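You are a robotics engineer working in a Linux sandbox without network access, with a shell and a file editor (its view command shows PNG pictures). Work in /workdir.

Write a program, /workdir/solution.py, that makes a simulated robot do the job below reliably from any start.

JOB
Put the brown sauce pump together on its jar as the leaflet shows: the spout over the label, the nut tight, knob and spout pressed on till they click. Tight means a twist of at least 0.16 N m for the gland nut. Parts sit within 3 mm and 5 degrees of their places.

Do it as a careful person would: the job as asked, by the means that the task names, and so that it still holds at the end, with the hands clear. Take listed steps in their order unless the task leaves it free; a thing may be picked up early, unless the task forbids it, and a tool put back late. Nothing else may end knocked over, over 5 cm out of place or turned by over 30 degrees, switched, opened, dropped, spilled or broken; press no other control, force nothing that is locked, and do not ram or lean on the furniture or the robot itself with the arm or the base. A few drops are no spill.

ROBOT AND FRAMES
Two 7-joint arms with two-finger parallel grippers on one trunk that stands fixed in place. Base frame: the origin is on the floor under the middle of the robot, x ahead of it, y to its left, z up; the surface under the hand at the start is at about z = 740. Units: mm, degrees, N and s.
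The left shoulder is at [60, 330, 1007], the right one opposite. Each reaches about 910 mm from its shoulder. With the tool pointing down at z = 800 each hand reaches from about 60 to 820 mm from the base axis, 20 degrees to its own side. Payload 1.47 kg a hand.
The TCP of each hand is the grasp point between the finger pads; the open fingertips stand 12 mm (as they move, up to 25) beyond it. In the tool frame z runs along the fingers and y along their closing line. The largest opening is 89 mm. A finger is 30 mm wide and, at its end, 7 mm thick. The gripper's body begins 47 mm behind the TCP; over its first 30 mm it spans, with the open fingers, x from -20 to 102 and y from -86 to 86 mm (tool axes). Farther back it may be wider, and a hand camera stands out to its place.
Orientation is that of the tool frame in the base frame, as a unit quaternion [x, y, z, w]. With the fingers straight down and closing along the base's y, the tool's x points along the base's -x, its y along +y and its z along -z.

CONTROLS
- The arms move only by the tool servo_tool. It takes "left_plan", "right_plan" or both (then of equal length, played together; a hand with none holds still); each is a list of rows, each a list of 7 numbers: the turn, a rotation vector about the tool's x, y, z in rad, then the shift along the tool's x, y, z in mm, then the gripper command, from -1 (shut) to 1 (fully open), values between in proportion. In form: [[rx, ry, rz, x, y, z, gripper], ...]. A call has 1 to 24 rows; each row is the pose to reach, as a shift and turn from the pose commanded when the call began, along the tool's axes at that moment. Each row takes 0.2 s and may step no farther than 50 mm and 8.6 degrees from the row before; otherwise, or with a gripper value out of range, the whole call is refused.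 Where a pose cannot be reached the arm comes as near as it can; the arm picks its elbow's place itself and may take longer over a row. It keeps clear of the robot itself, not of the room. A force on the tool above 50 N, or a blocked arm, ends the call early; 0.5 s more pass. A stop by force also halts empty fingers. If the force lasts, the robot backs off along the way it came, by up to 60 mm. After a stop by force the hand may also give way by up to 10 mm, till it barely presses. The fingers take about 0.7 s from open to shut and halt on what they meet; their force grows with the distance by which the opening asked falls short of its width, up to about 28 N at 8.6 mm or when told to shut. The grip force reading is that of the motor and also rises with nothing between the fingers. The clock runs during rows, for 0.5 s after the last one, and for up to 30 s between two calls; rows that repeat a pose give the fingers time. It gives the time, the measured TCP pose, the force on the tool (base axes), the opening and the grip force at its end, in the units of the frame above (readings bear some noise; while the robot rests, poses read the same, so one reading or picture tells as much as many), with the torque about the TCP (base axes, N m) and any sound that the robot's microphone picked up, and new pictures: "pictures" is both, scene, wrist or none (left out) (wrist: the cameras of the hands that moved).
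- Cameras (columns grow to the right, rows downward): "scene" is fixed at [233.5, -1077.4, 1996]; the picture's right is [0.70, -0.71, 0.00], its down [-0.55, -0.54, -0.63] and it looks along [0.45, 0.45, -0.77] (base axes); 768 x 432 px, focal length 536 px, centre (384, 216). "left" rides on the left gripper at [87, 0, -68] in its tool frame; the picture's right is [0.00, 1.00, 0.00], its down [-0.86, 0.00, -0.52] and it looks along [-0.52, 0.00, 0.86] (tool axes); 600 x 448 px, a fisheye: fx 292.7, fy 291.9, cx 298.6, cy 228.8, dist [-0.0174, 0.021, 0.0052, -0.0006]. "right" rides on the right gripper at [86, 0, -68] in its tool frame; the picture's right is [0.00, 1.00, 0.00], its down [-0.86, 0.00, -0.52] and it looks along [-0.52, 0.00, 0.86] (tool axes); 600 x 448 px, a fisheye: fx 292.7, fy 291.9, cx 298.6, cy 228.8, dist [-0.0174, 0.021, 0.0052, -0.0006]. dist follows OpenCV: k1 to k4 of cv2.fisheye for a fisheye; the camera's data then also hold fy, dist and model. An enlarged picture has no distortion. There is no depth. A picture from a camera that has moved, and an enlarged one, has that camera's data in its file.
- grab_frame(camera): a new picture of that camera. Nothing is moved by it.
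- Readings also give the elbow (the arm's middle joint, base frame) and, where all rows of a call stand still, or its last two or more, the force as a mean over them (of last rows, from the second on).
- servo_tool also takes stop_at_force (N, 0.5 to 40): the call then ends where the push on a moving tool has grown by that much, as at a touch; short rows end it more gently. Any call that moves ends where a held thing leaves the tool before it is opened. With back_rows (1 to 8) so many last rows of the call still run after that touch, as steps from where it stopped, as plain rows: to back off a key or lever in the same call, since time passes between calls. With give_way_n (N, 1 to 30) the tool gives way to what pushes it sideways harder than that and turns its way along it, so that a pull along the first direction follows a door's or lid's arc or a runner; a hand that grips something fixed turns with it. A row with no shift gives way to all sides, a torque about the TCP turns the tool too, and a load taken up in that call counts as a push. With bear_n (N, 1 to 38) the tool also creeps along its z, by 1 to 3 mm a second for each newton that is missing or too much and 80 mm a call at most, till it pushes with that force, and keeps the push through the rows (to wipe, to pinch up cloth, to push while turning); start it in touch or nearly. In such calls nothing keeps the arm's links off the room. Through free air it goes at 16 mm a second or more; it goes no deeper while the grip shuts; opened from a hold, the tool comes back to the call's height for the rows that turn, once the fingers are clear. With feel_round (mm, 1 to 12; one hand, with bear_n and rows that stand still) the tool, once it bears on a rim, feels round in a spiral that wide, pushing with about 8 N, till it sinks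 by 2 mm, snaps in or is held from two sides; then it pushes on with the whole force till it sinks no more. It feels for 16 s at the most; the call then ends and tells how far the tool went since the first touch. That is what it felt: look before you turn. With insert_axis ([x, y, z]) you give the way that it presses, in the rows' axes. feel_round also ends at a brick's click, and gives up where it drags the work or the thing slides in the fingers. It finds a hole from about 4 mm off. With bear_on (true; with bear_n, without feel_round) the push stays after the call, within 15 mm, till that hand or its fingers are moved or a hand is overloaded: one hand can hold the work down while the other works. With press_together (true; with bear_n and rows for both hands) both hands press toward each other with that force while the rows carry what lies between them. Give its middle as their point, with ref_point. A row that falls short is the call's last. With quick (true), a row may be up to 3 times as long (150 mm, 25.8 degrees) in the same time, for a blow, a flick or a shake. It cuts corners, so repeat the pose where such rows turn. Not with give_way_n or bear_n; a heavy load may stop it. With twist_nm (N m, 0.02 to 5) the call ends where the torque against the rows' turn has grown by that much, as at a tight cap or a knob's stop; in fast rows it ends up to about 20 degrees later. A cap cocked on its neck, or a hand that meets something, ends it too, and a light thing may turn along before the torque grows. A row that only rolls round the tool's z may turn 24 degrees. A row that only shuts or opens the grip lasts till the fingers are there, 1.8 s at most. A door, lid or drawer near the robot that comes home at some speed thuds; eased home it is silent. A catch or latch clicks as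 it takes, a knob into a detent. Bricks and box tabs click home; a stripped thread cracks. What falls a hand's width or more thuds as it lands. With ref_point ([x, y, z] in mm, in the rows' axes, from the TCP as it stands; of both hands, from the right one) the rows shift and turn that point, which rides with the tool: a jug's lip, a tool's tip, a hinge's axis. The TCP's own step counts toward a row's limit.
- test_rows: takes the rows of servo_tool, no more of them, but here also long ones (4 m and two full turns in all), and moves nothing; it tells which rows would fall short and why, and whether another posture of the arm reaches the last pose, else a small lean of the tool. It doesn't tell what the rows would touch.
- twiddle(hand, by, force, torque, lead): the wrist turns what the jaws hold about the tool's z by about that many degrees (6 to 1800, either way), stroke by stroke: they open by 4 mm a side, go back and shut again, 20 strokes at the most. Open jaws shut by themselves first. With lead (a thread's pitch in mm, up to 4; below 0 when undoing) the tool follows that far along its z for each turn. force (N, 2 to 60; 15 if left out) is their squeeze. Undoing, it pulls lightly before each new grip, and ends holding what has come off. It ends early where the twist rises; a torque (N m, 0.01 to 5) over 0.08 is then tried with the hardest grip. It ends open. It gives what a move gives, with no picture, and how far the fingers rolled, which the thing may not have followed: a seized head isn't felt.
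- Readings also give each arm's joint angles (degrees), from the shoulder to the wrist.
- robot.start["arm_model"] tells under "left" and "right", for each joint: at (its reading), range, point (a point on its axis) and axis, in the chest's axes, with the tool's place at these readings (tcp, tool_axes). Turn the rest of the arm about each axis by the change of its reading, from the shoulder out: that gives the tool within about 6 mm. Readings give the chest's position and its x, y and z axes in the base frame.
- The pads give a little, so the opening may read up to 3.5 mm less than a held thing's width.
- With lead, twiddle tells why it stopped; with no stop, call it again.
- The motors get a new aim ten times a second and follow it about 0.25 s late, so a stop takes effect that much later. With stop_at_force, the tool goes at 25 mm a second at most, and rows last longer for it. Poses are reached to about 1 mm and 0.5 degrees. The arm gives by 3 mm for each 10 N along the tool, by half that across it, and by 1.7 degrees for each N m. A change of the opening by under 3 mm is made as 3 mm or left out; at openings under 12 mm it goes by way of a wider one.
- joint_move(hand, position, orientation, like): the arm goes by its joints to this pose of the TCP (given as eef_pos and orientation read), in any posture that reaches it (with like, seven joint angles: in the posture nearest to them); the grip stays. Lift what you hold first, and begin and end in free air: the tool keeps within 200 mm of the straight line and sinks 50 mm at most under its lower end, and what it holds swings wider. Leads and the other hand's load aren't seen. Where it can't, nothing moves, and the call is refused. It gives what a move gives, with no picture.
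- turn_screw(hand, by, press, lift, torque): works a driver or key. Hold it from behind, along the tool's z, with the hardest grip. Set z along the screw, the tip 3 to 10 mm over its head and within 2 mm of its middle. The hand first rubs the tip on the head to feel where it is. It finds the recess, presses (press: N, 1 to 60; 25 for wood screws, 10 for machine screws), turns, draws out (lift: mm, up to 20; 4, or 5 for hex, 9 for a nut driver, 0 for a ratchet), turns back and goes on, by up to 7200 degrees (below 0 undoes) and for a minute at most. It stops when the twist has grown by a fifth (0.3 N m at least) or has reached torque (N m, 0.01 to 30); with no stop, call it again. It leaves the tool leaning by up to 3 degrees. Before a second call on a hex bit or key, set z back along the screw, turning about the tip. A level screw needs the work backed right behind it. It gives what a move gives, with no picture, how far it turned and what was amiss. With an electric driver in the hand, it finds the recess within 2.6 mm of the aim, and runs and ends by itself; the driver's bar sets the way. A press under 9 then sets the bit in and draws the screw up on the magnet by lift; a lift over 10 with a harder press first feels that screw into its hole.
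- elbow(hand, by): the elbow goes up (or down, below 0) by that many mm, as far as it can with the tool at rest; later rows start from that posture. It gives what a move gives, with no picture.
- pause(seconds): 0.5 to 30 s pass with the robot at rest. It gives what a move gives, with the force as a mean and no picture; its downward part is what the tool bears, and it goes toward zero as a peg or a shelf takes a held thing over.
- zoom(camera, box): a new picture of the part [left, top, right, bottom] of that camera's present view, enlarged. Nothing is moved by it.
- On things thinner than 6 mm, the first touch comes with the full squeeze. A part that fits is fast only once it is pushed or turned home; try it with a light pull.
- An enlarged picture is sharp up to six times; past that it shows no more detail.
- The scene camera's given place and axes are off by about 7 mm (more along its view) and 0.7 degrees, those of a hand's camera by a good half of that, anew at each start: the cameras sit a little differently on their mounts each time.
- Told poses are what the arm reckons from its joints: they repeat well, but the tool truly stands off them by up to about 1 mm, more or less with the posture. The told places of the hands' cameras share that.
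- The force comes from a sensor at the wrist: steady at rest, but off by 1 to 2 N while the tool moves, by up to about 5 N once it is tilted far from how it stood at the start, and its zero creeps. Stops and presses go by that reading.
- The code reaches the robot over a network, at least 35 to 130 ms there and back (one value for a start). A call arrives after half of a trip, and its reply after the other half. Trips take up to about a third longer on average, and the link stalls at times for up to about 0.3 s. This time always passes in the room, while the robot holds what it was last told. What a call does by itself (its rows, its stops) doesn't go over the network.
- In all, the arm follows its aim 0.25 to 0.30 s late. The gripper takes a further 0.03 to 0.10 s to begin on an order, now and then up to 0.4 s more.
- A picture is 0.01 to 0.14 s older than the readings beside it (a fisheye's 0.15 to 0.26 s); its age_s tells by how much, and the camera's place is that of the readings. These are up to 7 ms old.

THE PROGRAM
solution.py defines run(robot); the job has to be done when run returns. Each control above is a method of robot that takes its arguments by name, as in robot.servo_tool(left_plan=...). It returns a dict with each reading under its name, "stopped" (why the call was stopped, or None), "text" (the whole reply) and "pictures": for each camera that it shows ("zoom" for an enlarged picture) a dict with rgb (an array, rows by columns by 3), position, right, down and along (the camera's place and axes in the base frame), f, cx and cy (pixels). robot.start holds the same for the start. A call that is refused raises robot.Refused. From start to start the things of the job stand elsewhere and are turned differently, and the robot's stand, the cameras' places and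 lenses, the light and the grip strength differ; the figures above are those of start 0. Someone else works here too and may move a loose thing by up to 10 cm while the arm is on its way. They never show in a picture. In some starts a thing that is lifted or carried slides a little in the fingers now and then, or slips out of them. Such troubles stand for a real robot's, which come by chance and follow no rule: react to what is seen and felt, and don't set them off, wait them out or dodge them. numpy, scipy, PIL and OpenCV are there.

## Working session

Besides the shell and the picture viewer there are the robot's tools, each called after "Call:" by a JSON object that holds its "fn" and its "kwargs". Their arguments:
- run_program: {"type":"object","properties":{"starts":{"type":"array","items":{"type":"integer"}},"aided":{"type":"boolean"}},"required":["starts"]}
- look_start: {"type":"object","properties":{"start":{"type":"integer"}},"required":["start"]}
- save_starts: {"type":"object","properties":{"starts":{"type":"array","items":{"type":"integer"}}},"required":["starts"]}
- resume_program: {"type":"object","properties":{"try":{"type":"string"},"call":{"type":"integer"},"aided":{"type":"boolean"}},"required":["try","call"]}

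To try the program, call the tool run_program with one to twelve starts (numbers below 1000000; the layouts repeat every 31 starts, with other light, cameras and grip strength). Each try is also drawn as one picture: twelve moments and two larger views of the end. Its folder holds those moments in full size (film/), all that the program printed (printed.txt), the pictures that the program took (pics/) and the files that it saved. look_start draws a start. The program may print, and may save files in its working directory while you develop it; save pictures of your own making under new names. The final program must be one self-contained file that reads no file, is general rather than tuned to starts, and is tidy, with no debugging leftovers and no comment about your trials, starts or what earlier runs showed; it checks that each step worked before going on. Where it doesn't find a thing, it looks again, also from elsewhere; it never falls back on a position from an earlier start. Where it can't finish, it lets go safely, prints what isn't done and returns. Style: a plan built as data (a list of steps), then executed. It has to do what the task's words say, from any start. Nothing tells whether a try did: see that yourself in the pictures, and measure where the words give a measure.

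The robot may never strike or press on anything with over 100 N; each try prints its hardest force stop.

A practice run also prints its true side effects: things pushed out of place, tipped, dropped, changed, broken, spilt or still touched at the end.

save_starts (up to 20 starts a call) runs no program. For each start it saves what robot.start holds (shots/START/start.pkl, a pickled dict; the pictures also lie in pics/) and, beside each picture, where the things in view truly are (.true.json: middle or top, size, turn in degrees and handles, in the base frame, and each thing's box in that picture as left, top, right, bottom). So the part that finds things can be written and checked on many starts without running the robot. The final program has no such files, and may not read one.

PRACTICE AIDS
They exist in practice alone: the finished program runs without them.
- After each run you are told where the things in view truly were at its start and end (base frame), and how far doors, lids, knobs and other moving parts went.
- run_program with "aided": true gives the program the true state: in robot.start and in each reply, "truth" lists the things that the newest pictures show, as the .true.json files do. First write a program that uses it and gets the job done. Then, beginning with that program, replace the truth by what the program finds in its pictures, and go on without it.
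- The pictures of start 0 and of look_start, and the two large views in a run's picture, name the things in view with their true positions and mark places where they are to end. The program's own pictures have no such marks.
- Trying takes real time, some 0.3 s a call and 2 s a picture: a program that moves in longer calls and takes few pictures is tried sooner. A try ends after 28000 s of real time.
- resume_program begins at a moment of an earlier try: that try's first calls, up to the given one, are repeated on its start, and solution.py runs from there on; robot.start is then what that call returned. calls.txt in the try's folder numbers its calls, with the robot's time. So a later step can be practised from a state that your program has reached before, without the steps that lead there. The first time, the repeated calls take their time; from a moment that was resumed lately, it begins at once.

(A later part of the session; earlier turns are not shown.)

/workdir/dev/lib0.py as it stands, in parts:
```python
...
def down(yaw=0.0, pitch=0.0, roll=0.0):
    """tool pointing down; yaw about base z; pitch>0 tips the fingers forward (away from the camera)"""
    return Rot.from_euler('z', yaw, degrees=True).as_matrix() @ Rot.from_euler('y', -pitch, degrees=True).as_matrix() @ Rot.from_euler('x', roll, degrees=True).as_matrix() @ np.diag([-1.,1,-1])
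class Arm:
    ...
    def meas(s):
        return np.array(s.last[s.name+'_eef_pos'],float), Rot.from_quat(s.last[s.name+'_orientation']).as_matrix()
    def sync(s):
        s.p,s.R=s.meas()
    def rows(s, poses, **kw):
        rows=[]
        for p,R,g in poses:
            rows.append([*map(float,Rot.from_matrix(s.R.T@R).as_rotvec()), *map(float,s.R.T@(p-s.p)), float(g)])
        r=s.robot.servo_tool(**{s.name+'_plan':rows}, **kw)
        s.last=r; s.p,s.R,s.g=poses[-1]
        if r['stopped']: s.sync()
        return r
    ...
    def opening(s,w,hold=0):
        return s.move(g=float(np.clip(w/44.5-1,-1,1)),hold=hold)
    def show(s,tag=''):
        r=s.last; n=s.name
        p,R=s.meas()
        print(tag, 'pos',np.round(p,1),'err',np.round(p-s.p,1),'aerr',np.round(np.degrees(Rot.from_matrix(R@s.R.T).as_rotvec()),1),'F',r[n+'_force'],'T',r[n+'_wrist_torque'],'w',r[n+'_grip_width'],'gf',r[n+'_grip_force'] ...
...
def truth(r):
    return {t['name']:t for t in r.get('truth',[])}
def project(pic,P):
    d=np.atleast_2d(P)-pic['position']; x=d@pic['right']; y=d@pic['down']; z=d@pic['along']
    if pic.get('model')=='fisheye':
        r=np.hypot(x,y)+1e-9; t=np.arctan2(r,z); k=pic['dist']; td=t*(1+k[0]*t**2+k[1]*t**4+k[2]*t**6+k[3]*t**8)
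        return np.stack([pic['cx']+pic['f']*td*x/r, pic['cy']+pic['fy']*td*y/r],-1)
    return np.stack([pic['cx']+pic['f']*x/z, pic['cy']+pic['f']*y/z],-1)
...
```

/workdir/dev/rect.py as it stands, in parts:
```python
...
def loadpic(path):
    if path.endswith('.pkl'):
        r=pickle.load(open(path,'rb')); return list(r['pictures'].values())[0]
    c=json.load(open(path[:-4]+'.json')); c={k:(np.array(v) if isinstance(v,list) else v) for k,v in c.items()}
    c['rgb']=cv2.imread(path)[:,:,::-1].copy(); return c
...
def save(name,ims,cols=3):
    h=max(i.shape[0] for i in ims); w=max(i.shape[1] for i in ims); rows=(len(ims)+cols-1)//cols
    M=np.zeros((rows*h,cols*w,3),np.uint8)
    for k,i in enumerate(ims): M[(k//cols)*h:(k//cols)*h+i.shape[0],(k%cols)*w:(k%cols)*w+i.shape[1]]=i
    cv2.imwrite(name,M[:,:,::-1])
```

View /workdir/pics/a.png

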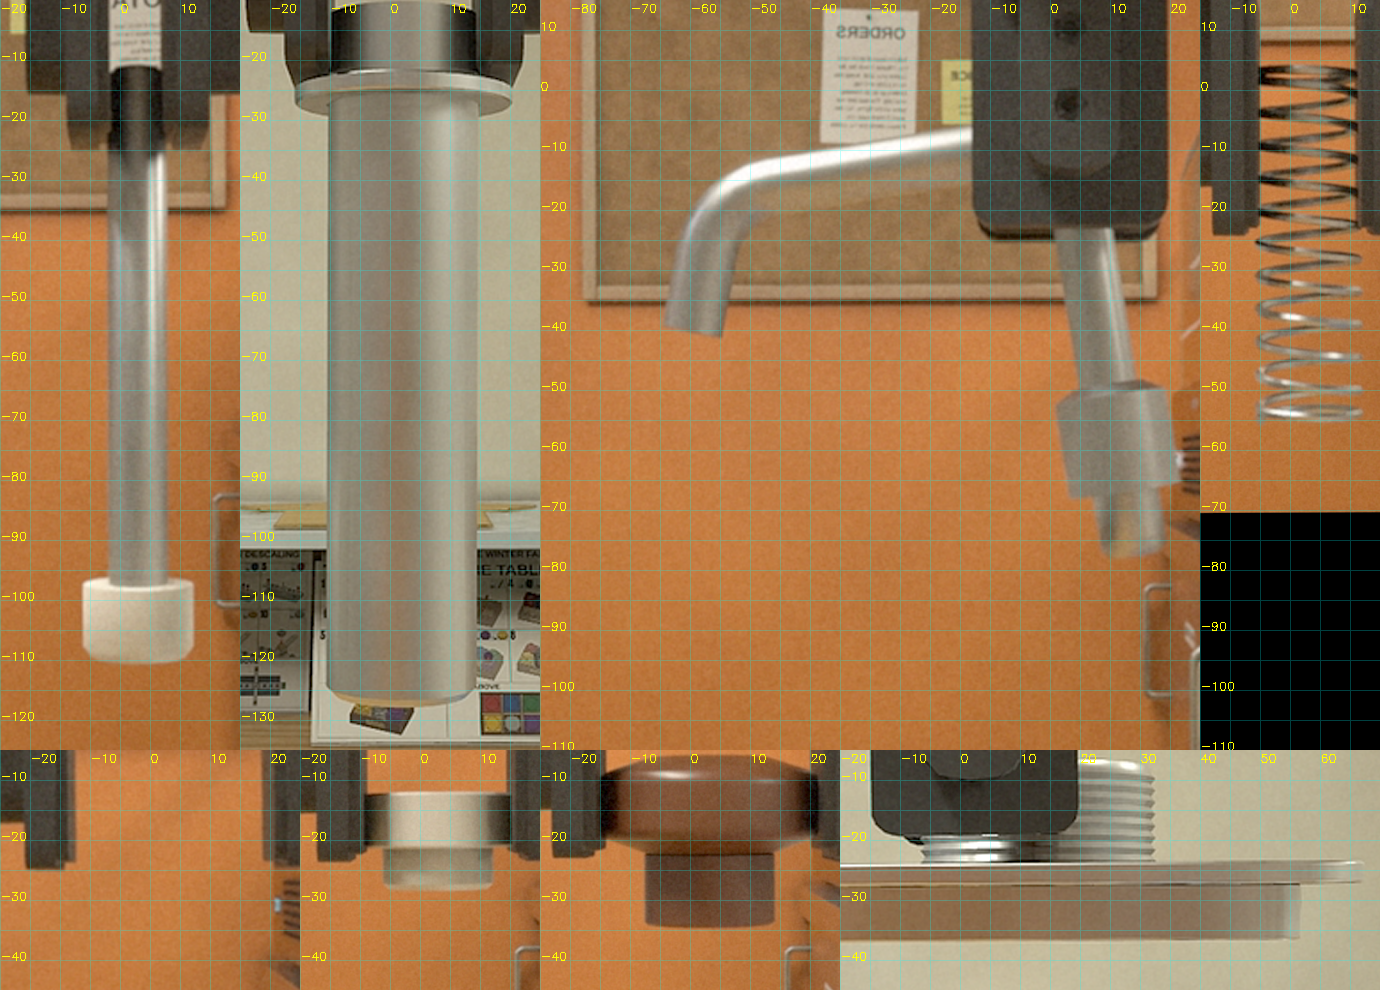

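```bash
cd /workdir; cat > dev/lib1.py <<'EOF'
class Arm(Arm):
    """stateless: rows are reckoned from the measured pose"""
    def move(s,p=None,R=None,g=None,**kw):
        s.sync(); r=super().move(p,R,g,**kw); 
        if r['stopped']: print('   STOP',r['stopped'])
        return r
    def settle(s,p,R,n=3,tol=0.25):
        for i in range(n):
            s.move(p,R,hold=1); q,Q=s.meas(); e=q-p; a=np.degrees(Rot.from_matrix(Q@R.T).as_rotvec())
            print('   settle',i,np.round(e,1),np.round(a,2))
            if np.linalg.norm(e)<tol and np.linalg.norm(a)<0.2: break
def extra(r):
    return [l for l in r['text'].split('\n') if not l.startswith(('left_','right_','time','chest'))]
def shot(A,P,rad,name):
    p,R=A.meas(); cam=dict(A.robot.start['pictures'][A.name]); 
    p0=np.array(A.robot.start[A.name+'_eef_pos']); R0=Rot.from_quat(A.robot.start[A.name+'_orientation']).as_matrix()
    M=R@R0.T
    for k in('right','down','along'): cam[k]=M@cam[k]
    cam['position']=p+M@(cam['position']-p0)
    if rad is None: r=A.robot.grab_frame(camera=A.name)
    else:
        u,v=project(cam,P)[0]; h=max(50,rad*293/np.linalg.norm(P-cam['position']))
        r=A.robot.zoom(camera=A.name,box=[int(max(0,u-h)),int(max(0,v-h)),int(min(600,u+h)),int(min(448,v+h))])
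    pic=list(r['pictures'].values())[0]; pic['tool']=(p,R); pic['width']=A.last[A.name+'_grip_width']
    pickle.dump(r,open(name+'.pkl','wb'))
    return pic,np.round(R.T@(pic['position']-p),2)
EOF
cat > dev/e4.py <<'EOF'
def run(robot):
    L=Arm(robot,'left'); Rr=Arm(robot,'right')
    T=truth(robot.start)
    def view(A,c,yaw,dx,dz,rad,name):
        R=down(yaw); A.move(np.array(c,float)+[0,0,dz]-R@np.array([dx,0,0]),R,hold=1)
        pic,o=shot(A,np.array(c,float),rad,name); print(name,o,np.round(A.meas()[0]-A.p,1),A.last[A.name+'_joint angles'][-1])
    L.move([420,330,1050],down(0))
    for yaw in (0,-70,-140):
        for n,rad in (('barrel seal',30),('rod guide',30),('gland nut',45),('plunger knob',35),('pump spring',45),('pump plunger',60),('pump spout',70)):
            c=T[n]['centre']; view(Rr,c,yaw,25,900-c[2],rad,f"R_{n.split()[-1]}_{yaw}")
        c=T['blue peg board']['centre']; view(Rr,c,yaw,0,250,None,f"R_board_{yaw}")
    Rr.move([450,-100,950],down(-60)); Rr.move([450,-100,950],down(0))
    c=np.array(T['barrel seal']['centre'])
    for w in (33,30,27):
        Rr.move([c[0],c[1],830],down(14),g=50/44.5-1); Rr.settle(np.array([c[0],c[1],788.]),down(14))
        r=Rr.opening(w,2); Rr.show(f'w{w}'); print(extra(r))
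        r=Rr.move([c[0],c[1],792],hold=2); Rr.show('up'); print(extra(r))
        r=Rr.move([c[0],c[1],830],step=20,hold=2); Rr.show('up'); print(extra(r))
        pic,o=shot(Rr,np.array([c[0],c[1],807]),35,f'sealheld{w}')
        r=Rr.move([c[0],c[1],789],step=20,hold=2); Rr.opening(50,1)
    Rr.move([420,-330,1050],down(0),g=1)
    for yaw in (0,70,140):
        for n,rad in (('sauce pump lid',100),('valve ball',25),('pump barrel',75),('brown sauce jar',110)):
            c=T[n]['centre']; view(L,c,yaw,25,920-c[2],rad,f"L_{n.split()[-1]}_{yaw}")
        c=T['blue drying board']['centre']; view(L,c,yaw,0,250,None,f"L_board_{yaw}")
EOF
cat dev/lib0.py dev/lib1.py dev/e4.py > solution.py
```

```text
(no output)
```

Call:
{"fn": "run_program", "kwargs": {"starts": [0], "aided": true}}

```text
start 0: the program ran to its end; ended at 119 s after 112 calls; force stops 0; side effects: none; picture: runs/006_start0/film.png
truly, at the start (base frame, mm): brown sauce jar middle [571.0, 136.0, 787.0], turned 135.0 degrees; sauce pump lid middle [647.0, 371.0, 774.0], turned -92.0 degrees; barrel seal middle [467.0, -86.0, 765.0], turned -76.0 degrees; pump barrel middle [448.0, 404.0, 797.0], turned 165.0 degrees; valve ball middle [511.0, 345.0, 774.0], turned -92.0 degrees; pump spring middle [594.0, -183.0, 790.0], turned -76.0 degrees; pump plunger middle [682.0, -162.0, 795.0], turned -76.0 degrees; rod guide middle [484.0, -154.0, 768.0], turned -76.0 degrees; gland nut middle [545.0, -87.0, 780.0], turned -76.0 degrees; plunger knob middle [505.0, -219.0, 774.0], turned -76.0 degrees; pump spout middle [630.0, -61.0, 784.0], turned -76.0 degrees; blue peg board middle [581.0, -130.0, 761.0], turned -76.0 degrees; blue drying board middle [602.0, 392.0, 754.0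], turned -92.0 degrees
truly, at the end (base frame, mm): brown sauce jar middle [571.0, 136.0, 787.0], turned 135.0 degrees; sauce pump lid middle [647.0, 371.0, 774.0], turned -92.0 degrees; barrel seal middle [471.0, -85.0, 765.0], turned -91.0 degrees; pump barrel middle [448.0, 404.0, 797.0], turned 165.0 degrees; valve ball middle [511.0, 345.0, 774.0], turned -92.0 degrees; pump spring middle [595.0, -183.0, 790.0], turned -76.0 degrees; pump plunger middle [682.0, -161.0, 795.0], turned -76.0 degrees; rod guide middle [485.0, -153.0, 768.0], turned -76.0 degrees; gland nut middle [546.0, -87.0, 780.0], turned -76.0 degrees; plunger knob middle [506.0, -218.0, 774.0], turned -76.0 degrees; pump spout middle [631.0, -61.0, 784.0], turned -76.0 degrees; blue drying board middle [602.0, 392.0, 754.0], turned -92.0 degrees; blue peg board middle [582.0, -129.0, 761.0], turned -76.0 degrees
 settle 2 [-0.2  0.2 -0.8] [-0.46 -0.06  0.36]
w30 pos [466.8 -86.  787.5] err [ 0.  -0.2  0.3] aerr [ 0.5 -0.4  0. ] F [0.4, -0.1, 0.0] T [0.0, 0.06, 0.0] w 30.4 gf 0.6 stop None j [57.6, 19.5, -26.5, 127.5, 14.4, 35.5, -173.7]
["right joints allow a turn about the tool's z of: [360.0, -10.0]"]
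up pos [466.9 -86.  792.6] err [-0.1  0.   0.6] aerr [0. 0. 0.] F [0.2, 0.0, 0.1] T [-0.02, 0.03, 0.0] w 30.4 gf 1.2 stop None j [57.8, 18.8, -26.7, 127.4, 13.8, 36.2, -173.3]
["right joints allow a turn about the tool's z of: [360.0, -10.0]"]
up pos [467.3 -86.  829.9] err [ 0.3  0.  -0.1] aerr [0. 0. 0.] F [0.2, 0.2, 0.0] T [-0.04, 0.03, 0.0] w 30.0 gf 0.0 stop None j [58.6, 13.8, -28.0, 126.4, 9.4, 41.4, -170.2]
["right joints allow a turn about the tool's z of: [360.0, -10.0]"]
   settle 0 [ 0.1 -1.2  0.7] [-0.23 -0.03 -0.11]
   settle 1 [ 0.3  1.  -0.2] [-0.23 -0.03 -0.11]
   settle 2 [ 0.  -0.7 -0.4] [ 0.47 -0.06  0.36]
w27 pos [467.  -86.6 787.8] err [0.  0.1 0.2] aerr [0. 0. 0.] F [0.7, 0.2, 0.4] T [-0.01, 0.08, 0.0] w 27.2 gf 1.0 stop None j [56.8, 19.4, -25.9, 127.5, 15.0, 35.6, -174.4]
["right joints allow a turn about the tool's z of: [360.0, 0.0]"]
up pos [467.  -85.2 792.2] err [0.  0.8 0.2] aerr [0. 0. 0.] F [0.2, 0.2, 0.0] T [-0.04, 0.03, 0.0] w 28.1 gf 1.8 stop None j [57.0, 18.8, -26.1, 127.2, 14.4, 36.2, -173.9]
["right joints allow a turn about the tool's z of: [360.0, 0.0]"]
up pos [466.8 -86.6 830.3] err [-0.2 -0.6  0.3] aerr [0. 0. 0.] F [0.2, 0.5, -0.1] T [-0.08, 0.03, -0.01] w 26.8 gf 0.1 stop None j [57.8, 13.5, -27.5, 126.5, 9.9, 41.5, -170.8]
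["right joints allow a turn about the tool's z of: [360.0, -10.0]"]
L_lid_0 [ 85.73   0.97 -66.63] [0.6 1.1 0.3] -164.0
L_ball_0 [ 85.9    0.67 -67.1 ] [-0.4 -0.6 -0.4] -163.2
L_barrel_0 [ 86.     0.93 -66.8 ] [ 0.2 -0.1  0. ] -163.7
L_jar_0 [ 85.53   1.07 -66.93] [ 0.1 -0.5 -0.2] -137.7
L_board_0 [ 85.87   0.27 -66.97] [-0.5  2.1 -0.7] -167.9
L_lid_70 [ 85.58  -0.65 -67.16] [ 0.2 -0.3 -1. ] -98.9
L_ball_70 [ 85.41  -0.84 -67.1 ] [-0.4  0.  -0.4] -112.0
L_barrel_70 [ 85.69  -0.68 -66.84] [-0.2 -0.3  0.8] -135.7
L_jar_70 [ 85.71  -0.43 -67.04] [ 1.6  0.5 -2.5] -72.6
L_board_70 [ 85.87  -0.64 -67.22] [-0.2  0.9  0.4] -102.1
L_lid_140 [ 86.92  -0.63 -66.86] [ 0.2 -0.2 -0.4] -31.4
L_ball_140 [ 87.08  -0.83 -67.11] [ 0.2  0.  -0.5] -49.5
L_barrel_140 [ 87.07  -0.83 -66.77] [-0.7  0.3  0.8] -65.8
L_jar_140 [ 86.72  -1.02 -66.86] [ 0.6 -0.9 -1.7] -4.1
L_board_140 [ 87.16  -0.77 -66.99] [0.2 0.9 0.3] -33.9
```

```bash
cd /workdir; cut -c1-170 runs/006_start0/printed.txt | sed 's/ j \[.*//' | head -64
```

```text
R_seal_0 [ 85.6   0.1 -68.9] [ 0.  -0.1 -0.3] -155.1
R_guide_0 [ 85.7    0.84 -68.8 ] [-0.1  0.2  0.2] -162.3
R_nut_0 [ 85.9   0.3 -68.6] [ 0.1  0.6 -0.5] -163.5
R_knob_0 [ 85.7    0.77 -68.6 ] [-0.6 -1.3  0.8] -170.9
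R_spring_0 [ 85.84   0.5  -69.03] [ 0.3  0.4 -0.4] -175.8
R_plunger_0 [ 85.9   0.2 -68.8] [0.4 0.7 0.2] -174.7
R_spout_0 [ 85.8   0.  -69. ] [-0.6 -0.1 -0.6] -164.6
R_board_0 [ 85.86   0.57 -68.57] [ 0.5 -0.4  0.2] -165.2
R_seal_-70 [ 86.32   0.58 -68.44] [-1.1 -0.4 -0.3] -84.5
R_guide_-70 [ 86.8    1.29 -68.84] [ 0.3 -0.3  0.6] -92.3
R_nut_-70 [ 86.51   0.84 -68.98] [0.5 0.2 0.1] -95.3
R_knob_-70 [ 86.51   0.87 -69.08] [-1.1 -0.7 -0.6] -101.6
R_spring_-70 [ 86.59   1.38 -68.74] [-0.2  1.1  0. ] -108.7
R_plunger_-70 [ 86.69   1.1  -68.9 ] [ 0.4 -0.9  0.1] -108.3
R_spout_-70 [ 86.18   0.86 -68.7 ] [-0.2  0.9  0.5] -98.9
R_board_-70 [ 86.59   0.9  -68.8 ] [ 0.  -1.3 -0.2] -97.4
R_seal_-140 [ 87.35   0.72 -68.73] [-0.3  0.3 -0.3] -10.8
R_guide_-140 [ 87.41   0.21 -68.8 ] [-0.1 -1.   0.1] -17.0
R_nut_-140 [ 87.72   0.33 -68.95] [0.2 0.3 0.7] -23.9
R_knob_-140 [ 87.38  -0.21 -68.76] [ 0.7  0.1 -0.4] -25.4
R_spring_-140 [ 87.63   0.43 -68.81] [-0.2  0.6  0.4] -38.7
R_plunger_-140 [ 87.58   0.48 -69.41] [-0.2 -0.1 -1.1] -40.5
R_spout_-140 [ 87.35   0.29 -68.5 ] [-0.2  0.1 -0.3] -30.2
R_board_-140 [ 87.72   0.16 -68.4 ] [-0.8 -0.2  0.4] -29.3
   settle 0 [ 0.4 -0.1  0.1] [ 0.06 -0.45 -0.11]
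   settle 1 [-0.1  0.   0. ] [0.09 0.24 0.36]
   settle 2 [-0.5  0.   0.1] [-0.21 -0.14 -0.11]
w33 pos [466.5 -86.  788.3] err [0.  0.  0.2] aerr [0. 0. 0.] F [0.4, 0.1, 0.4] T [-0.06, 0.04, -0.01] w 33.2 gf 0.3 stop None
["right joints allow a turn about the tool's z of: [360.0, -10.0]"]
up pos [468.1 -86.  792. ] err [1.1 0.  0. ] aerr [0. 0. 0.] F [0.3, 0.5, -0.2] T [-0.08, 0.05, 0.0] w 34.0 gf 0.7 stop None
["right joints allow a turn about the tool's z of: [360.0, -10.0]"]
up pos [465.9 -85.8 829.8] err [-1.1  0.2 -0.2] aerr [0. 0. 0.] F [0.1, 0.0, -0.2] T [-0.01, 0.02, -0.01] w 32.8 gf 0.1 stop None
["right joints allow a turn about the tool's z of: [360.0, -10.0]"]
   settle 0 [0.9 0.4 0.2] [ 0.36 -0.07 -0.11]
   settle 1 [0.  0.  0.5] [-0.04  0.34 -0.11]
   settle 2 [-0.2  0.2 -0.8] [-0.46 -0.06  0.36]
w30 pos [466.8 -86.  787.5] err [ 0.  -0.2  0.3] aerr [ 0.5 -0.4  0. ] F [0.4, -0.1, 0.0] T [0.0, 0.06, 0.0] w 30.4 gf 0.6 stop None
["right joints allow a turn about the tool's z of: [360.0, -10.0]"]
up pos [466.9 -86.  792.6] err [-0.1  0.   0.6] aerr [0. 0. 0.] F [0.2, 0.0, 0.1] T [-0.02, 0.03, 0.0] w 30.4 gf 1.2 stop None
["right joints allow a turn about the tool's z of: [360.0, -10.0]"]
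up pos [467.3 -86.  829.9] err [ 0.3  0.  -0.1] aerr [0. 0. 0.] F [0.2, 0.2, 0.0] T [-0.04, 0.03, 0.0] w 30.0 gf 0.0 stop None
["right joints allow a turn about the tool's z of: [360.0, -10.0]"]
   settle 0 [ 0.1 -1.2  0.7] [-0.23 -0.03 -0.11]
   settle 1 [ 0.3  1.  -0.2] [-0.23 -0.03 -0.11]
   settle 2 [ 0.  -0.7 -0.4] [ 0.47 -0.06  0.36]
w27 pos [467.  -86.6 787.8] err [0.  0.1 0.2] aerr [0. 0. 0.] F [0.7, 0.2, 0.4] T [-0.01, 0.08, 0.0] w 27.2 gf 1.0 stop None
["right joints allow a turn about the tool's z of: [360.0, 0.0]"]
up pos [467.  -85.2 792.2] err [0.  0.8 0.2] aerr [0. 0. 0.] F [0.2, 0.2, 0.0] T [-0.04, 0.03, 0.0] w 28.1 gf 1.8 stop None
["right joints allow a turn about the tool's z of: [360.0, 0.0]"]
up pos [466.8 -86.6 830.3] err [-0.2 -0.6  0.3] aerr [0. 0. 0.] F [0.2, 0.5, -0.1] T [-0.08, 0.03, -0.01] w 26.8 gf 0.1 stop None
["right joints allow a turn about the tool's z of: [360.0, -10.0]"]
L_lid_0 [ 85.73   0.97 -66.63] [0.6 1.1 0.3] -164.0
L_ball_0 [ 85.9    0.67 -67.1 ] [-0.4 -0.6 -0.4] -163.2
L_barrel_0 [ 86.     0.93 -66.8 ] [ 0.2 -0.1  0. ] -163.7
L_jar_0 [ 85.53   1.07 -66.93] [ 0.1 -0.5 -0.2] -137.7
L_board_0 [ 85.87   0.27 -66.97] [-0.5  2.1 -0.7] -167.9
L_lid_70 [ 85.58  -0.65 -67.16] [ 0.2 -0.3 -1. ] -98.9
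L_ball_70 [ 85.41  -0.84 -67.1 ] [-0.4  0.  -0.4] -112.0
L_barrel_70 [ 85.69  -0.68 -66.84] [-0.2 -0.3  0.8] -135.7
L_jar_70 [ 85.71  -0.43 -67.04] [ 1.6  0.5 -2.5] -72.6
L_board_70 [ 85.87  -0.64 -67.22] [-0.2  0.9  0.4] -102.1
L_lid_140 [ 86.92  -0.63 -66.86] [ 0.2 -0.2 -0.4] -31.4
L_ball_140 [ 87.08  -0.83 -67.11] [ 0.2  0.  -0.5] -49.5
L_barrel_140 [ 87.07  -0.83 -66.77] [-0.7  0.3  0.8] -65.8
```

```bash
cd /workdir/dev; cat > v2.py <<'EOF'
from rect import *
ims=[cv2.resize(loadpic(f'/workdir/runs/006_start0/sealheld{w}.pkl')['rgb'],(350,350)) for w in (33,30,27)]
save('/workdir/pics/a.png',ims,3)
import glob
M0=None
for f in sorted(glob.glob('/workdir/runs/006_start0/R_[ng]*.pkl')):
    p=loadpic(f); t,R=p['tool']; C=np.stack([p['right'],p['down'],p['along']],1)
    M=R.T@C
    if M0 is None: M0=M; print(M)
    print(f[-20:],np.round(np.degrees(Rot.from_matrix(M@M0.T).as_rotvec()),2), p['age_s'], p['f'])
EOF
python3 v2.py
```

```text
[[-2.30149496e-03 -8.56360397e-01 -5.16459648e-01]
 [ 1.00001609e+00 -3.33660708e-03  8.82785975e-04]
 [-2.38994813e-03 -5.16371714e-01  8.56319609e-01]]
rt0/R_guide_-140.pkl [0. 0. 0.] 0.2 1595.0
art0/R_guide_-70.pkl [ 0.11 -0.11 -0.  ] 0.226 1591.2
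start0/R_guide_0.pkl [ 0.2  -0.07  0.05] 0.221 1595.0
tart0/R_nut_-140.pkl [ 0.06 -0.04 -0.06] 0.222 1199.1
start0/R_nut_-70.pkl [ 0.11 -0.01  0.04] 0.217 1188.4
6_start0/R_nut_0.pkl [ 0.12 -0.06  0.02] 0.216 1191.6
```

View /workdir/pics/a.png

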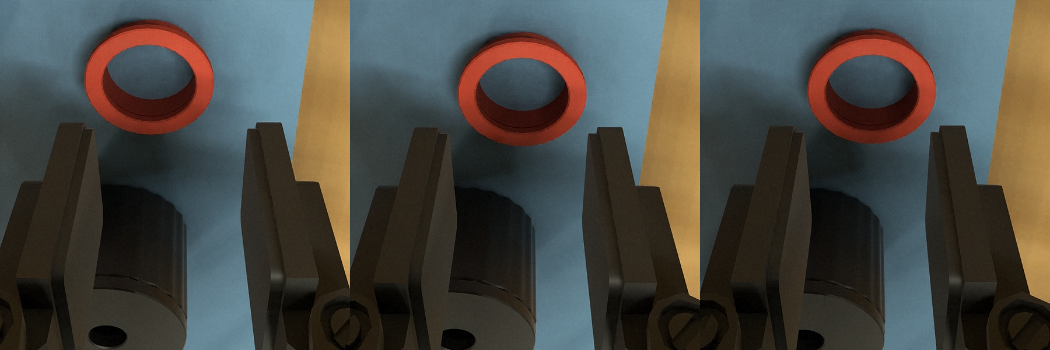

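```bash
cd /workdir; cat > dev/e5.py <<'EOF'
def run(robot):
    L=Arm(robot,'left'); Rr=Arm(robot,'right')
    T=truth(robot.start)
    P=np.array([450,-30,950.]); Rr.move(P,down(-40),hold=1)
    def rel(d,n=1,hold=0,**kw):
        R=down(-40); rows=[[0,0,0,*(R.T@np.array(d)*(i+1)/n),1] for i in range(n)]; rows+=[rows[-1]]*hold
        r=robot.servo_tool(right_plan=rows,**kw); Rr.last=r; return np.array(r['right_eef_pos'])
    for d,n in (([0.2,0,0],8),([0,0.2,0],8),([0,0,0],3),([0,0,-3],8),([0,-1,0],6)):
        out=[]
        for i in range(n): P=P+d; out.append(np.round(rel(d)-P,1).tolist())
        print(d,out)
    out=[]
    for i in range(5): P=P+[0,0,-8]; out.append(np.round(rel([0,0,-8],8)-P,1).tolist())
    print('slow',out)
    print([robot.pause(seconds=1)['right_eef_pos'] for i in range(3)])
    for k,(z,w) in enumerate(((791,-1),(793,-1),(787.5,24),(787.5,20),(791,24),(791,20),(786.5,30))):
        c=np.array(truth(robot.grab_frame(camera='right'))['barrel seal']['centre'])
        Rr.move([c[0],c[1],830],down(0),g=50/44.5-1); Rr.move([c[0],c[1],z],step=15,hold=1)
        r=Rr.opening(max(w,0),2); Rr.show(f'z{z} w{w}')
        r=Rr.move([c[0],c[1],830],step=10,hold=2); Rr.show('up'); print(extra(r))
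        pic,o=shot(Rr,np.array([c[0],c[1],807]),35,f'sealheld{k}')
        if r['right_grip_force']>0.4: r=Rr.move([c[0],c[1],z+1],step=15,hold=2)
        Rr.opening(50,1);Rr.move([c[0],c[1],850])
EOF
cat dev/lib0.py dev/lib1.py dev/e5.py > solution.py
```

```text
(no output)
```

Call:
{"fn": "run_program", "kwargs": {"starts": [0], "aided": true}}

```text
start 0: the program ran to its end; ended at 110 s after 101 calls; force stops 0; side effects: none; picture: runs/007_start0/film.png
truly, at the start (base frame, mm): brown sauce jar middle [571.0, 136.0, 787.0], turned 135.0 degrees; sauce pump lid middle [647.0, 371.0, 774.0], turned -92.0 degrees; barrel seal middle [467.0, -86.0, 765.0], turned -76.0 degrees; pump barrel middle [448.0, 404.0, 797.0], turned 165.0 degrees; valve ball middle [511.0, 345.0, 774.0], turned -92.0 degrees; pump spring middle [594.0, -183.0, 790.0], turned -76.0 degrees; pump plunger middle [682.0, -162.0, 795.0], turned -76.0 degrees; rod guide middle [484.0, -154.0, 768.0], turned -76.0 degrees; gland nut middle [545.0, -87.0, 780.0], turned -76.0 degrees; plunger knob middle [505.0, -219.0, 774.0], turned -76.0 degrees; pump spout middle [630.0, -61.0, 784.0], turned -76.0 degrees; blue peg board middle [581.0, -130.0, 761.0], turned -76.0 degrees; blue drying board middle [602.0, 392.0, 754.0], turned -92.0 degrees
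truly, at the end (base frame, mm): brown sauce jar middle [571.0, 136.0, 787.0], turned 135.0 degrees; sauce pump lid middle [647.0, 371.0, 774.0], turned -92.0 degrees; barrel seal middle [468.0, -87.0, 765.0], turned -75.0 degrees; pump barrel middle [448.0, 404.0, 797.0], turned 165.0 degrees; valve ball middle [511.0, 345.0, 774.0], turned -92.0 degrees; pump spring middle [594.0, -183.0, 790.0], turned -76.0 degrees; pump plunger middle [682.0, -162.0, 795.0], turned -76.0 degrees; rod guide middle [484.0, -154.0, 768.0], turned -76.0 degrees; gland nut middle [545.0, -87.0, 780.0], turned -76.0 degrees; plunger knob middle [505.0, -219.0, 774.0], turned -76.0 degrees; pump spout middle [630.0, -61.0, 784.0], turned -76.0 degrees; blue peg board middle [581.0, -130.0, 761.0], turned -76.0 degrees; blue drying board middle [602.0, 392.0, 754.0], turned -92.0 degrees; sauce pump leaflet middle [891.0, 83.0, 873.0], turned -81.0 degrees
0.] F [0.0, 0.4, 1.5] T [-0.01, 0.01, 0.0] w 16.4 gf 28.1 stop None j [48.6, 17.5, -17.6, 127.4, 8.8, 36.0, -155.3]
up pos [466.3 -85.6 829.5] err [-0.7  0.4 -0.5] aerr [0. 0. 0.] F [0.1, 0.3, -0.1] T [-0.06, 0.01, 0.0] w 16.4 gf 27.9 stop None j [49.0, 12.8, -18.2, 126.5, 5.9, 41.4, -153.2]
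["right joints allow a turn about the tool's z of: [360.0, -20.0]"]
z787.5 w24 pos [468.1 -86.3 787.7] err [0.  0.  0.2] aerr [0. 0. 0.] F [0.3, -0.4, 0.6] T [0.02, 0.07, 0.0] w 24.4 gf 1.5 stop None j [48.7, 18.7, -17.8, 126.9, 9.3, 35.9, -155.7]
up pos [467.5 -85.8 829.9] err [-0.5  0.2 -0.1] aerr [0. 0. 0.] F [0.0, -0.2, -0.2] T [0.03, 0.0, -0.01] w 23.6 gf 0.0 stop None j [49.1, 13.2, -18.5, 125.9, 6.0, 42.0, -153.3]
["right joints allow a turn about the tool's z of: [360.0, -20.0]"]
z787.5 w20 pos [466.4 -86.6 787.9] err [-0.1  0.1  1. ] aerr [0. 0. 0.] F [0.1, 0.3, 1.8] T [-0.05, 0.03, -0.02] w 20.4 gf 2.1 stop None j [46.8, 18.2, -15.9, 127.4, 8.8, 35.4, -155.8]
up pos [467.5 -87.5 829. ] err [ 0.5 -0.5 -1. ] aerr [0. 0. 0.] F [0.7, 0.4, -0.4] T [-0.07, 0.11, 0.01] w 20.4 gf 2.0 stop None j [47.0, 12.9, -16.5, 126.3, 5.8, 41.5, -153.8]
["right joints allow a turn about the tool's z of: [360.0, -20.0]"]
z791 w24 pos [467.8 -87.  791.3] err [0.2 0.6 0.7] aerr [-0.1 -0.1 -0. ] F [0.2, 0.3, 0.6] T [-0.05, 0.02, 0.01] w 22.8 gf 1.8 stop None j [46.8, 17.8, -16.0, 127.2, 8.5, 35.9, -155.2]
up pos [467.6 -86.6 830.1] err [-0.4  0.4  0.1] aerr [-0.3  0.3  0.1] F [-0.1, 0.0, 0.2] T [-0.02, -0.01, 0.0] w 24.8 gf 0.1 stop None j [47.2, 13.1, -16.6, 125.8, 5.5, 42.2, -153.0]
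["right joints allow a turn about the tool's z of: [360.0, -20.0]"]
z791 w20 pos [466.7 -87.3 791.5] err [0.  0.  0.3] aerr [0. 0. 0.] F [0.3, 0.5, 1.3] T [-0.1, 0.07, 0.01] w 21.2 gf 1.7 stop None j [48.8, 17.7, -18.0, 127.6, 9.5, 35.6, -156.0]
up pos [467.2 -87.1 829.6] err [ 0.2 -0.1 -0.4] aerr [0. 0. 0.] F [0.0, 0.0, -0.2] T [-0.01, 0.01, 0.0] w 19.6 gf 0.1 stop None j [49.2, 12.8, -18.7, 126.6, 6.4, 41.2, -153.7]
["right joints allow a turn about the tool's z of: [360.0, -20.0]"]
z786.5 w30 pos [467.9 -88.  786.4] err [ 0.1  0.3 -0.1] aerr [0. 0. 0.] F [0.0, 0.2, -0.5] T [-0.04, 0.0, 0.0] w 30.4 gf 1.5 stop None j [46.8, 18.6, -16.1, 127.1, 9.3, 35.5, -156.3]
up pos [467.6 -87.7 829.7] err [-0.4  0.3 -0.3] aerr [0. 0. 0.] F [0.4, 0.5, 0.0] T [-0.08, 0.05, 0.0] w 29.6 gf 0.0 stop None j [47.1, 12.9, -16.8, 126.0, 6.0, 41.9, -153.9]
["right joints allow a turn about the tool's z of: [360.0, -20.0]"]
```

```bash
cd /workdir; cut -c1-230 runs/007_start0/printed.txt | sed 's/ j \[.*//;s/T \[[^]]*\]//' | grep -v 'joints allow' | head -64; cd dev; python3 -c "
from rect import *
ims=[cv2.resize(loadpic(f'/workdir/runs/007_start0/sealheld{w}.pkl')['rgb'],(300,300)) for w in range(7)]
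save('/workdir/pics/a.png',ims,4)"
```

```text
[0.2, 0, 0] [[0.0, 0.3, 0.0], [-0.2, 0.3, 0.0], [0.2, -0.4, -0.2], [-0.1, -0.3, -0.2], [-0.3, -0.3, -0.2], [-0.5, -0.3, -0.2], [-0.7, -0.3, -0.2], [0.4, -0.3, -0.3]]
[0, 0.2, 0] [[0.4, -0.6, -0.3], [0.4, -0.8, -0.3], [-0.2, -0.2, -0.2], [-0.1, -0.5, -0.1], [0.6, 0.0, -0.2], [0.6, -0.2, -0.1], [0.6, -0.4, -0.1], [0.6, -0.6, -0.1]]
[0, 0, 0] [[0.6, -0.6, -0.1], [0.6, -0.6, -0.1], [0.6, -0.6, -0.1]]
[0, 0, -3] [[0.8, -0.5, -0.3], [0.9, -0.3, 0.1], [0.7, -0.3, 0.0], [0.6, -0.4, -0.1], [0.8, -0.3, -0.3], [1.0, -0.2, 0.0], [0.4, -0.7, 0.4], [0.7, -0.7, 0.2]]
[0, -1, 0] [[0.2, 0.0, 0.0], [0.8, 0.0, 0.1], [0.6, -0.4, 0.1], [0.0, 0.0, 0.2], [0.7, 0.2, 0.2], [0.0, 0.6, 0.1]]
slow [[0.4, 0.0, -0.3], [0.6, -0.1, -0.4], [0.2, -0.4, 0.1], [0.4, -0.3, -0.3], [0.8, -0.1, 0.0]]
[[452.5, -34.5, 886.2], [452.5, -34.5, 886.2], [452.5, -34.5, 886.2]]
z791 w-1 pos [467.3 -85.1 791.7] err [0.3 0.3 0.9] aerr [ 0.1 -0.1  0. ] F [0.6, 1.5, 2.2]  w 16.4 gf 27.8 stop None
up pos [466.3 -85.6 829.5] err [-0.7  0.4 -0.5] aerr [-0.1  0.  -0. ] F [0.3, -0.1, 0.0]  w 16.4 gf 27.8 stop None
z793 w-1 pos [466.4 -86.1 793.4] err [0.1 0.4 0.9] aerr [0. 0. 0.] F [0.0, 0.4, 1.5]  w 16.4 gf 28.1 stop None
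up pos [466.3 -85.6 829.5] err [-0.7  0.4 -0.5] aerr [0. 0. 0.] F [0.1, 0.3, -0.1]  w 16.4 gf 27.9 stop None
z787.5 w24 pos [468.1 -86.3 787.7] err [0.  0.  0.2] aerr [0. 0. 0.] F [0.3, -0.4, 0.6]  w 24.4 gf 1.5 stop None
up pos [467.5 -85.8 829.9] err [-0.5  0.2 -0.1] aerr [0. 0. 0.] F [0.0, -0.2, -0.2]  w 23.6 gf 0.0 stop None
z787.5 w20 pos [466.4 -86.6 787.9] err [-0.1  0.1  1. ] aerr [0. 0. 0.] F [0.1, 0.3, 1.8]  w 20.4 gf 2.1 stop None
up pos [467.5 -87.5 829. ] err [ 0.5 -0.5 -1. ] aerr [0. 0. 0.] F [0.7, 0.4, -0.4]  w 20.4 gf 2.0 stop None
z791 w24 pos [467.8 -87.  791.3] err [0.2 0.6 0.7] aerr [-0.1 -0.1 -0. ] F [0.2, 0.3, 0.6]  w 22.8 gf 1.8 stop None
up pos [467.6 -86.6 830.1] err [-0.4  0.4  0.1] aerr [-0.3  0.3  0.1] F [-0.1, 0.0, 0.2]  w 24.8 gf 0.1 stop None
z791 w20 pos [466.7 -87.3 791.5] err [0.  0.  0.3] aerr [0. 0. 0.] F [0.3, 0.5, 1.3]  w 21.2 gf 1.7 stop None
up pos [467.2 -87.1 829.6] err [ 0.2 -0.1 -0.4] aerr [0. 0. 0.] F [0.0, 0.0, -0.2]  w 19.6 gf 0.1 stop None
z786.5 w30 pos [467.9 -88.  786.4] err [ 0.1  0.3 -0.1] aerr [0. 0. 0.] F [0.0, 0.2, -0.5]  w 30.4 gf 1.5 stop None
up pos [467.6 -87.7 829.7] err [-0.4  0.3 -0.3] aerr [0. 0. 0.] F [0.4, 0.5, 0.0]  w 29.6 gf 0.0 stop None
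```

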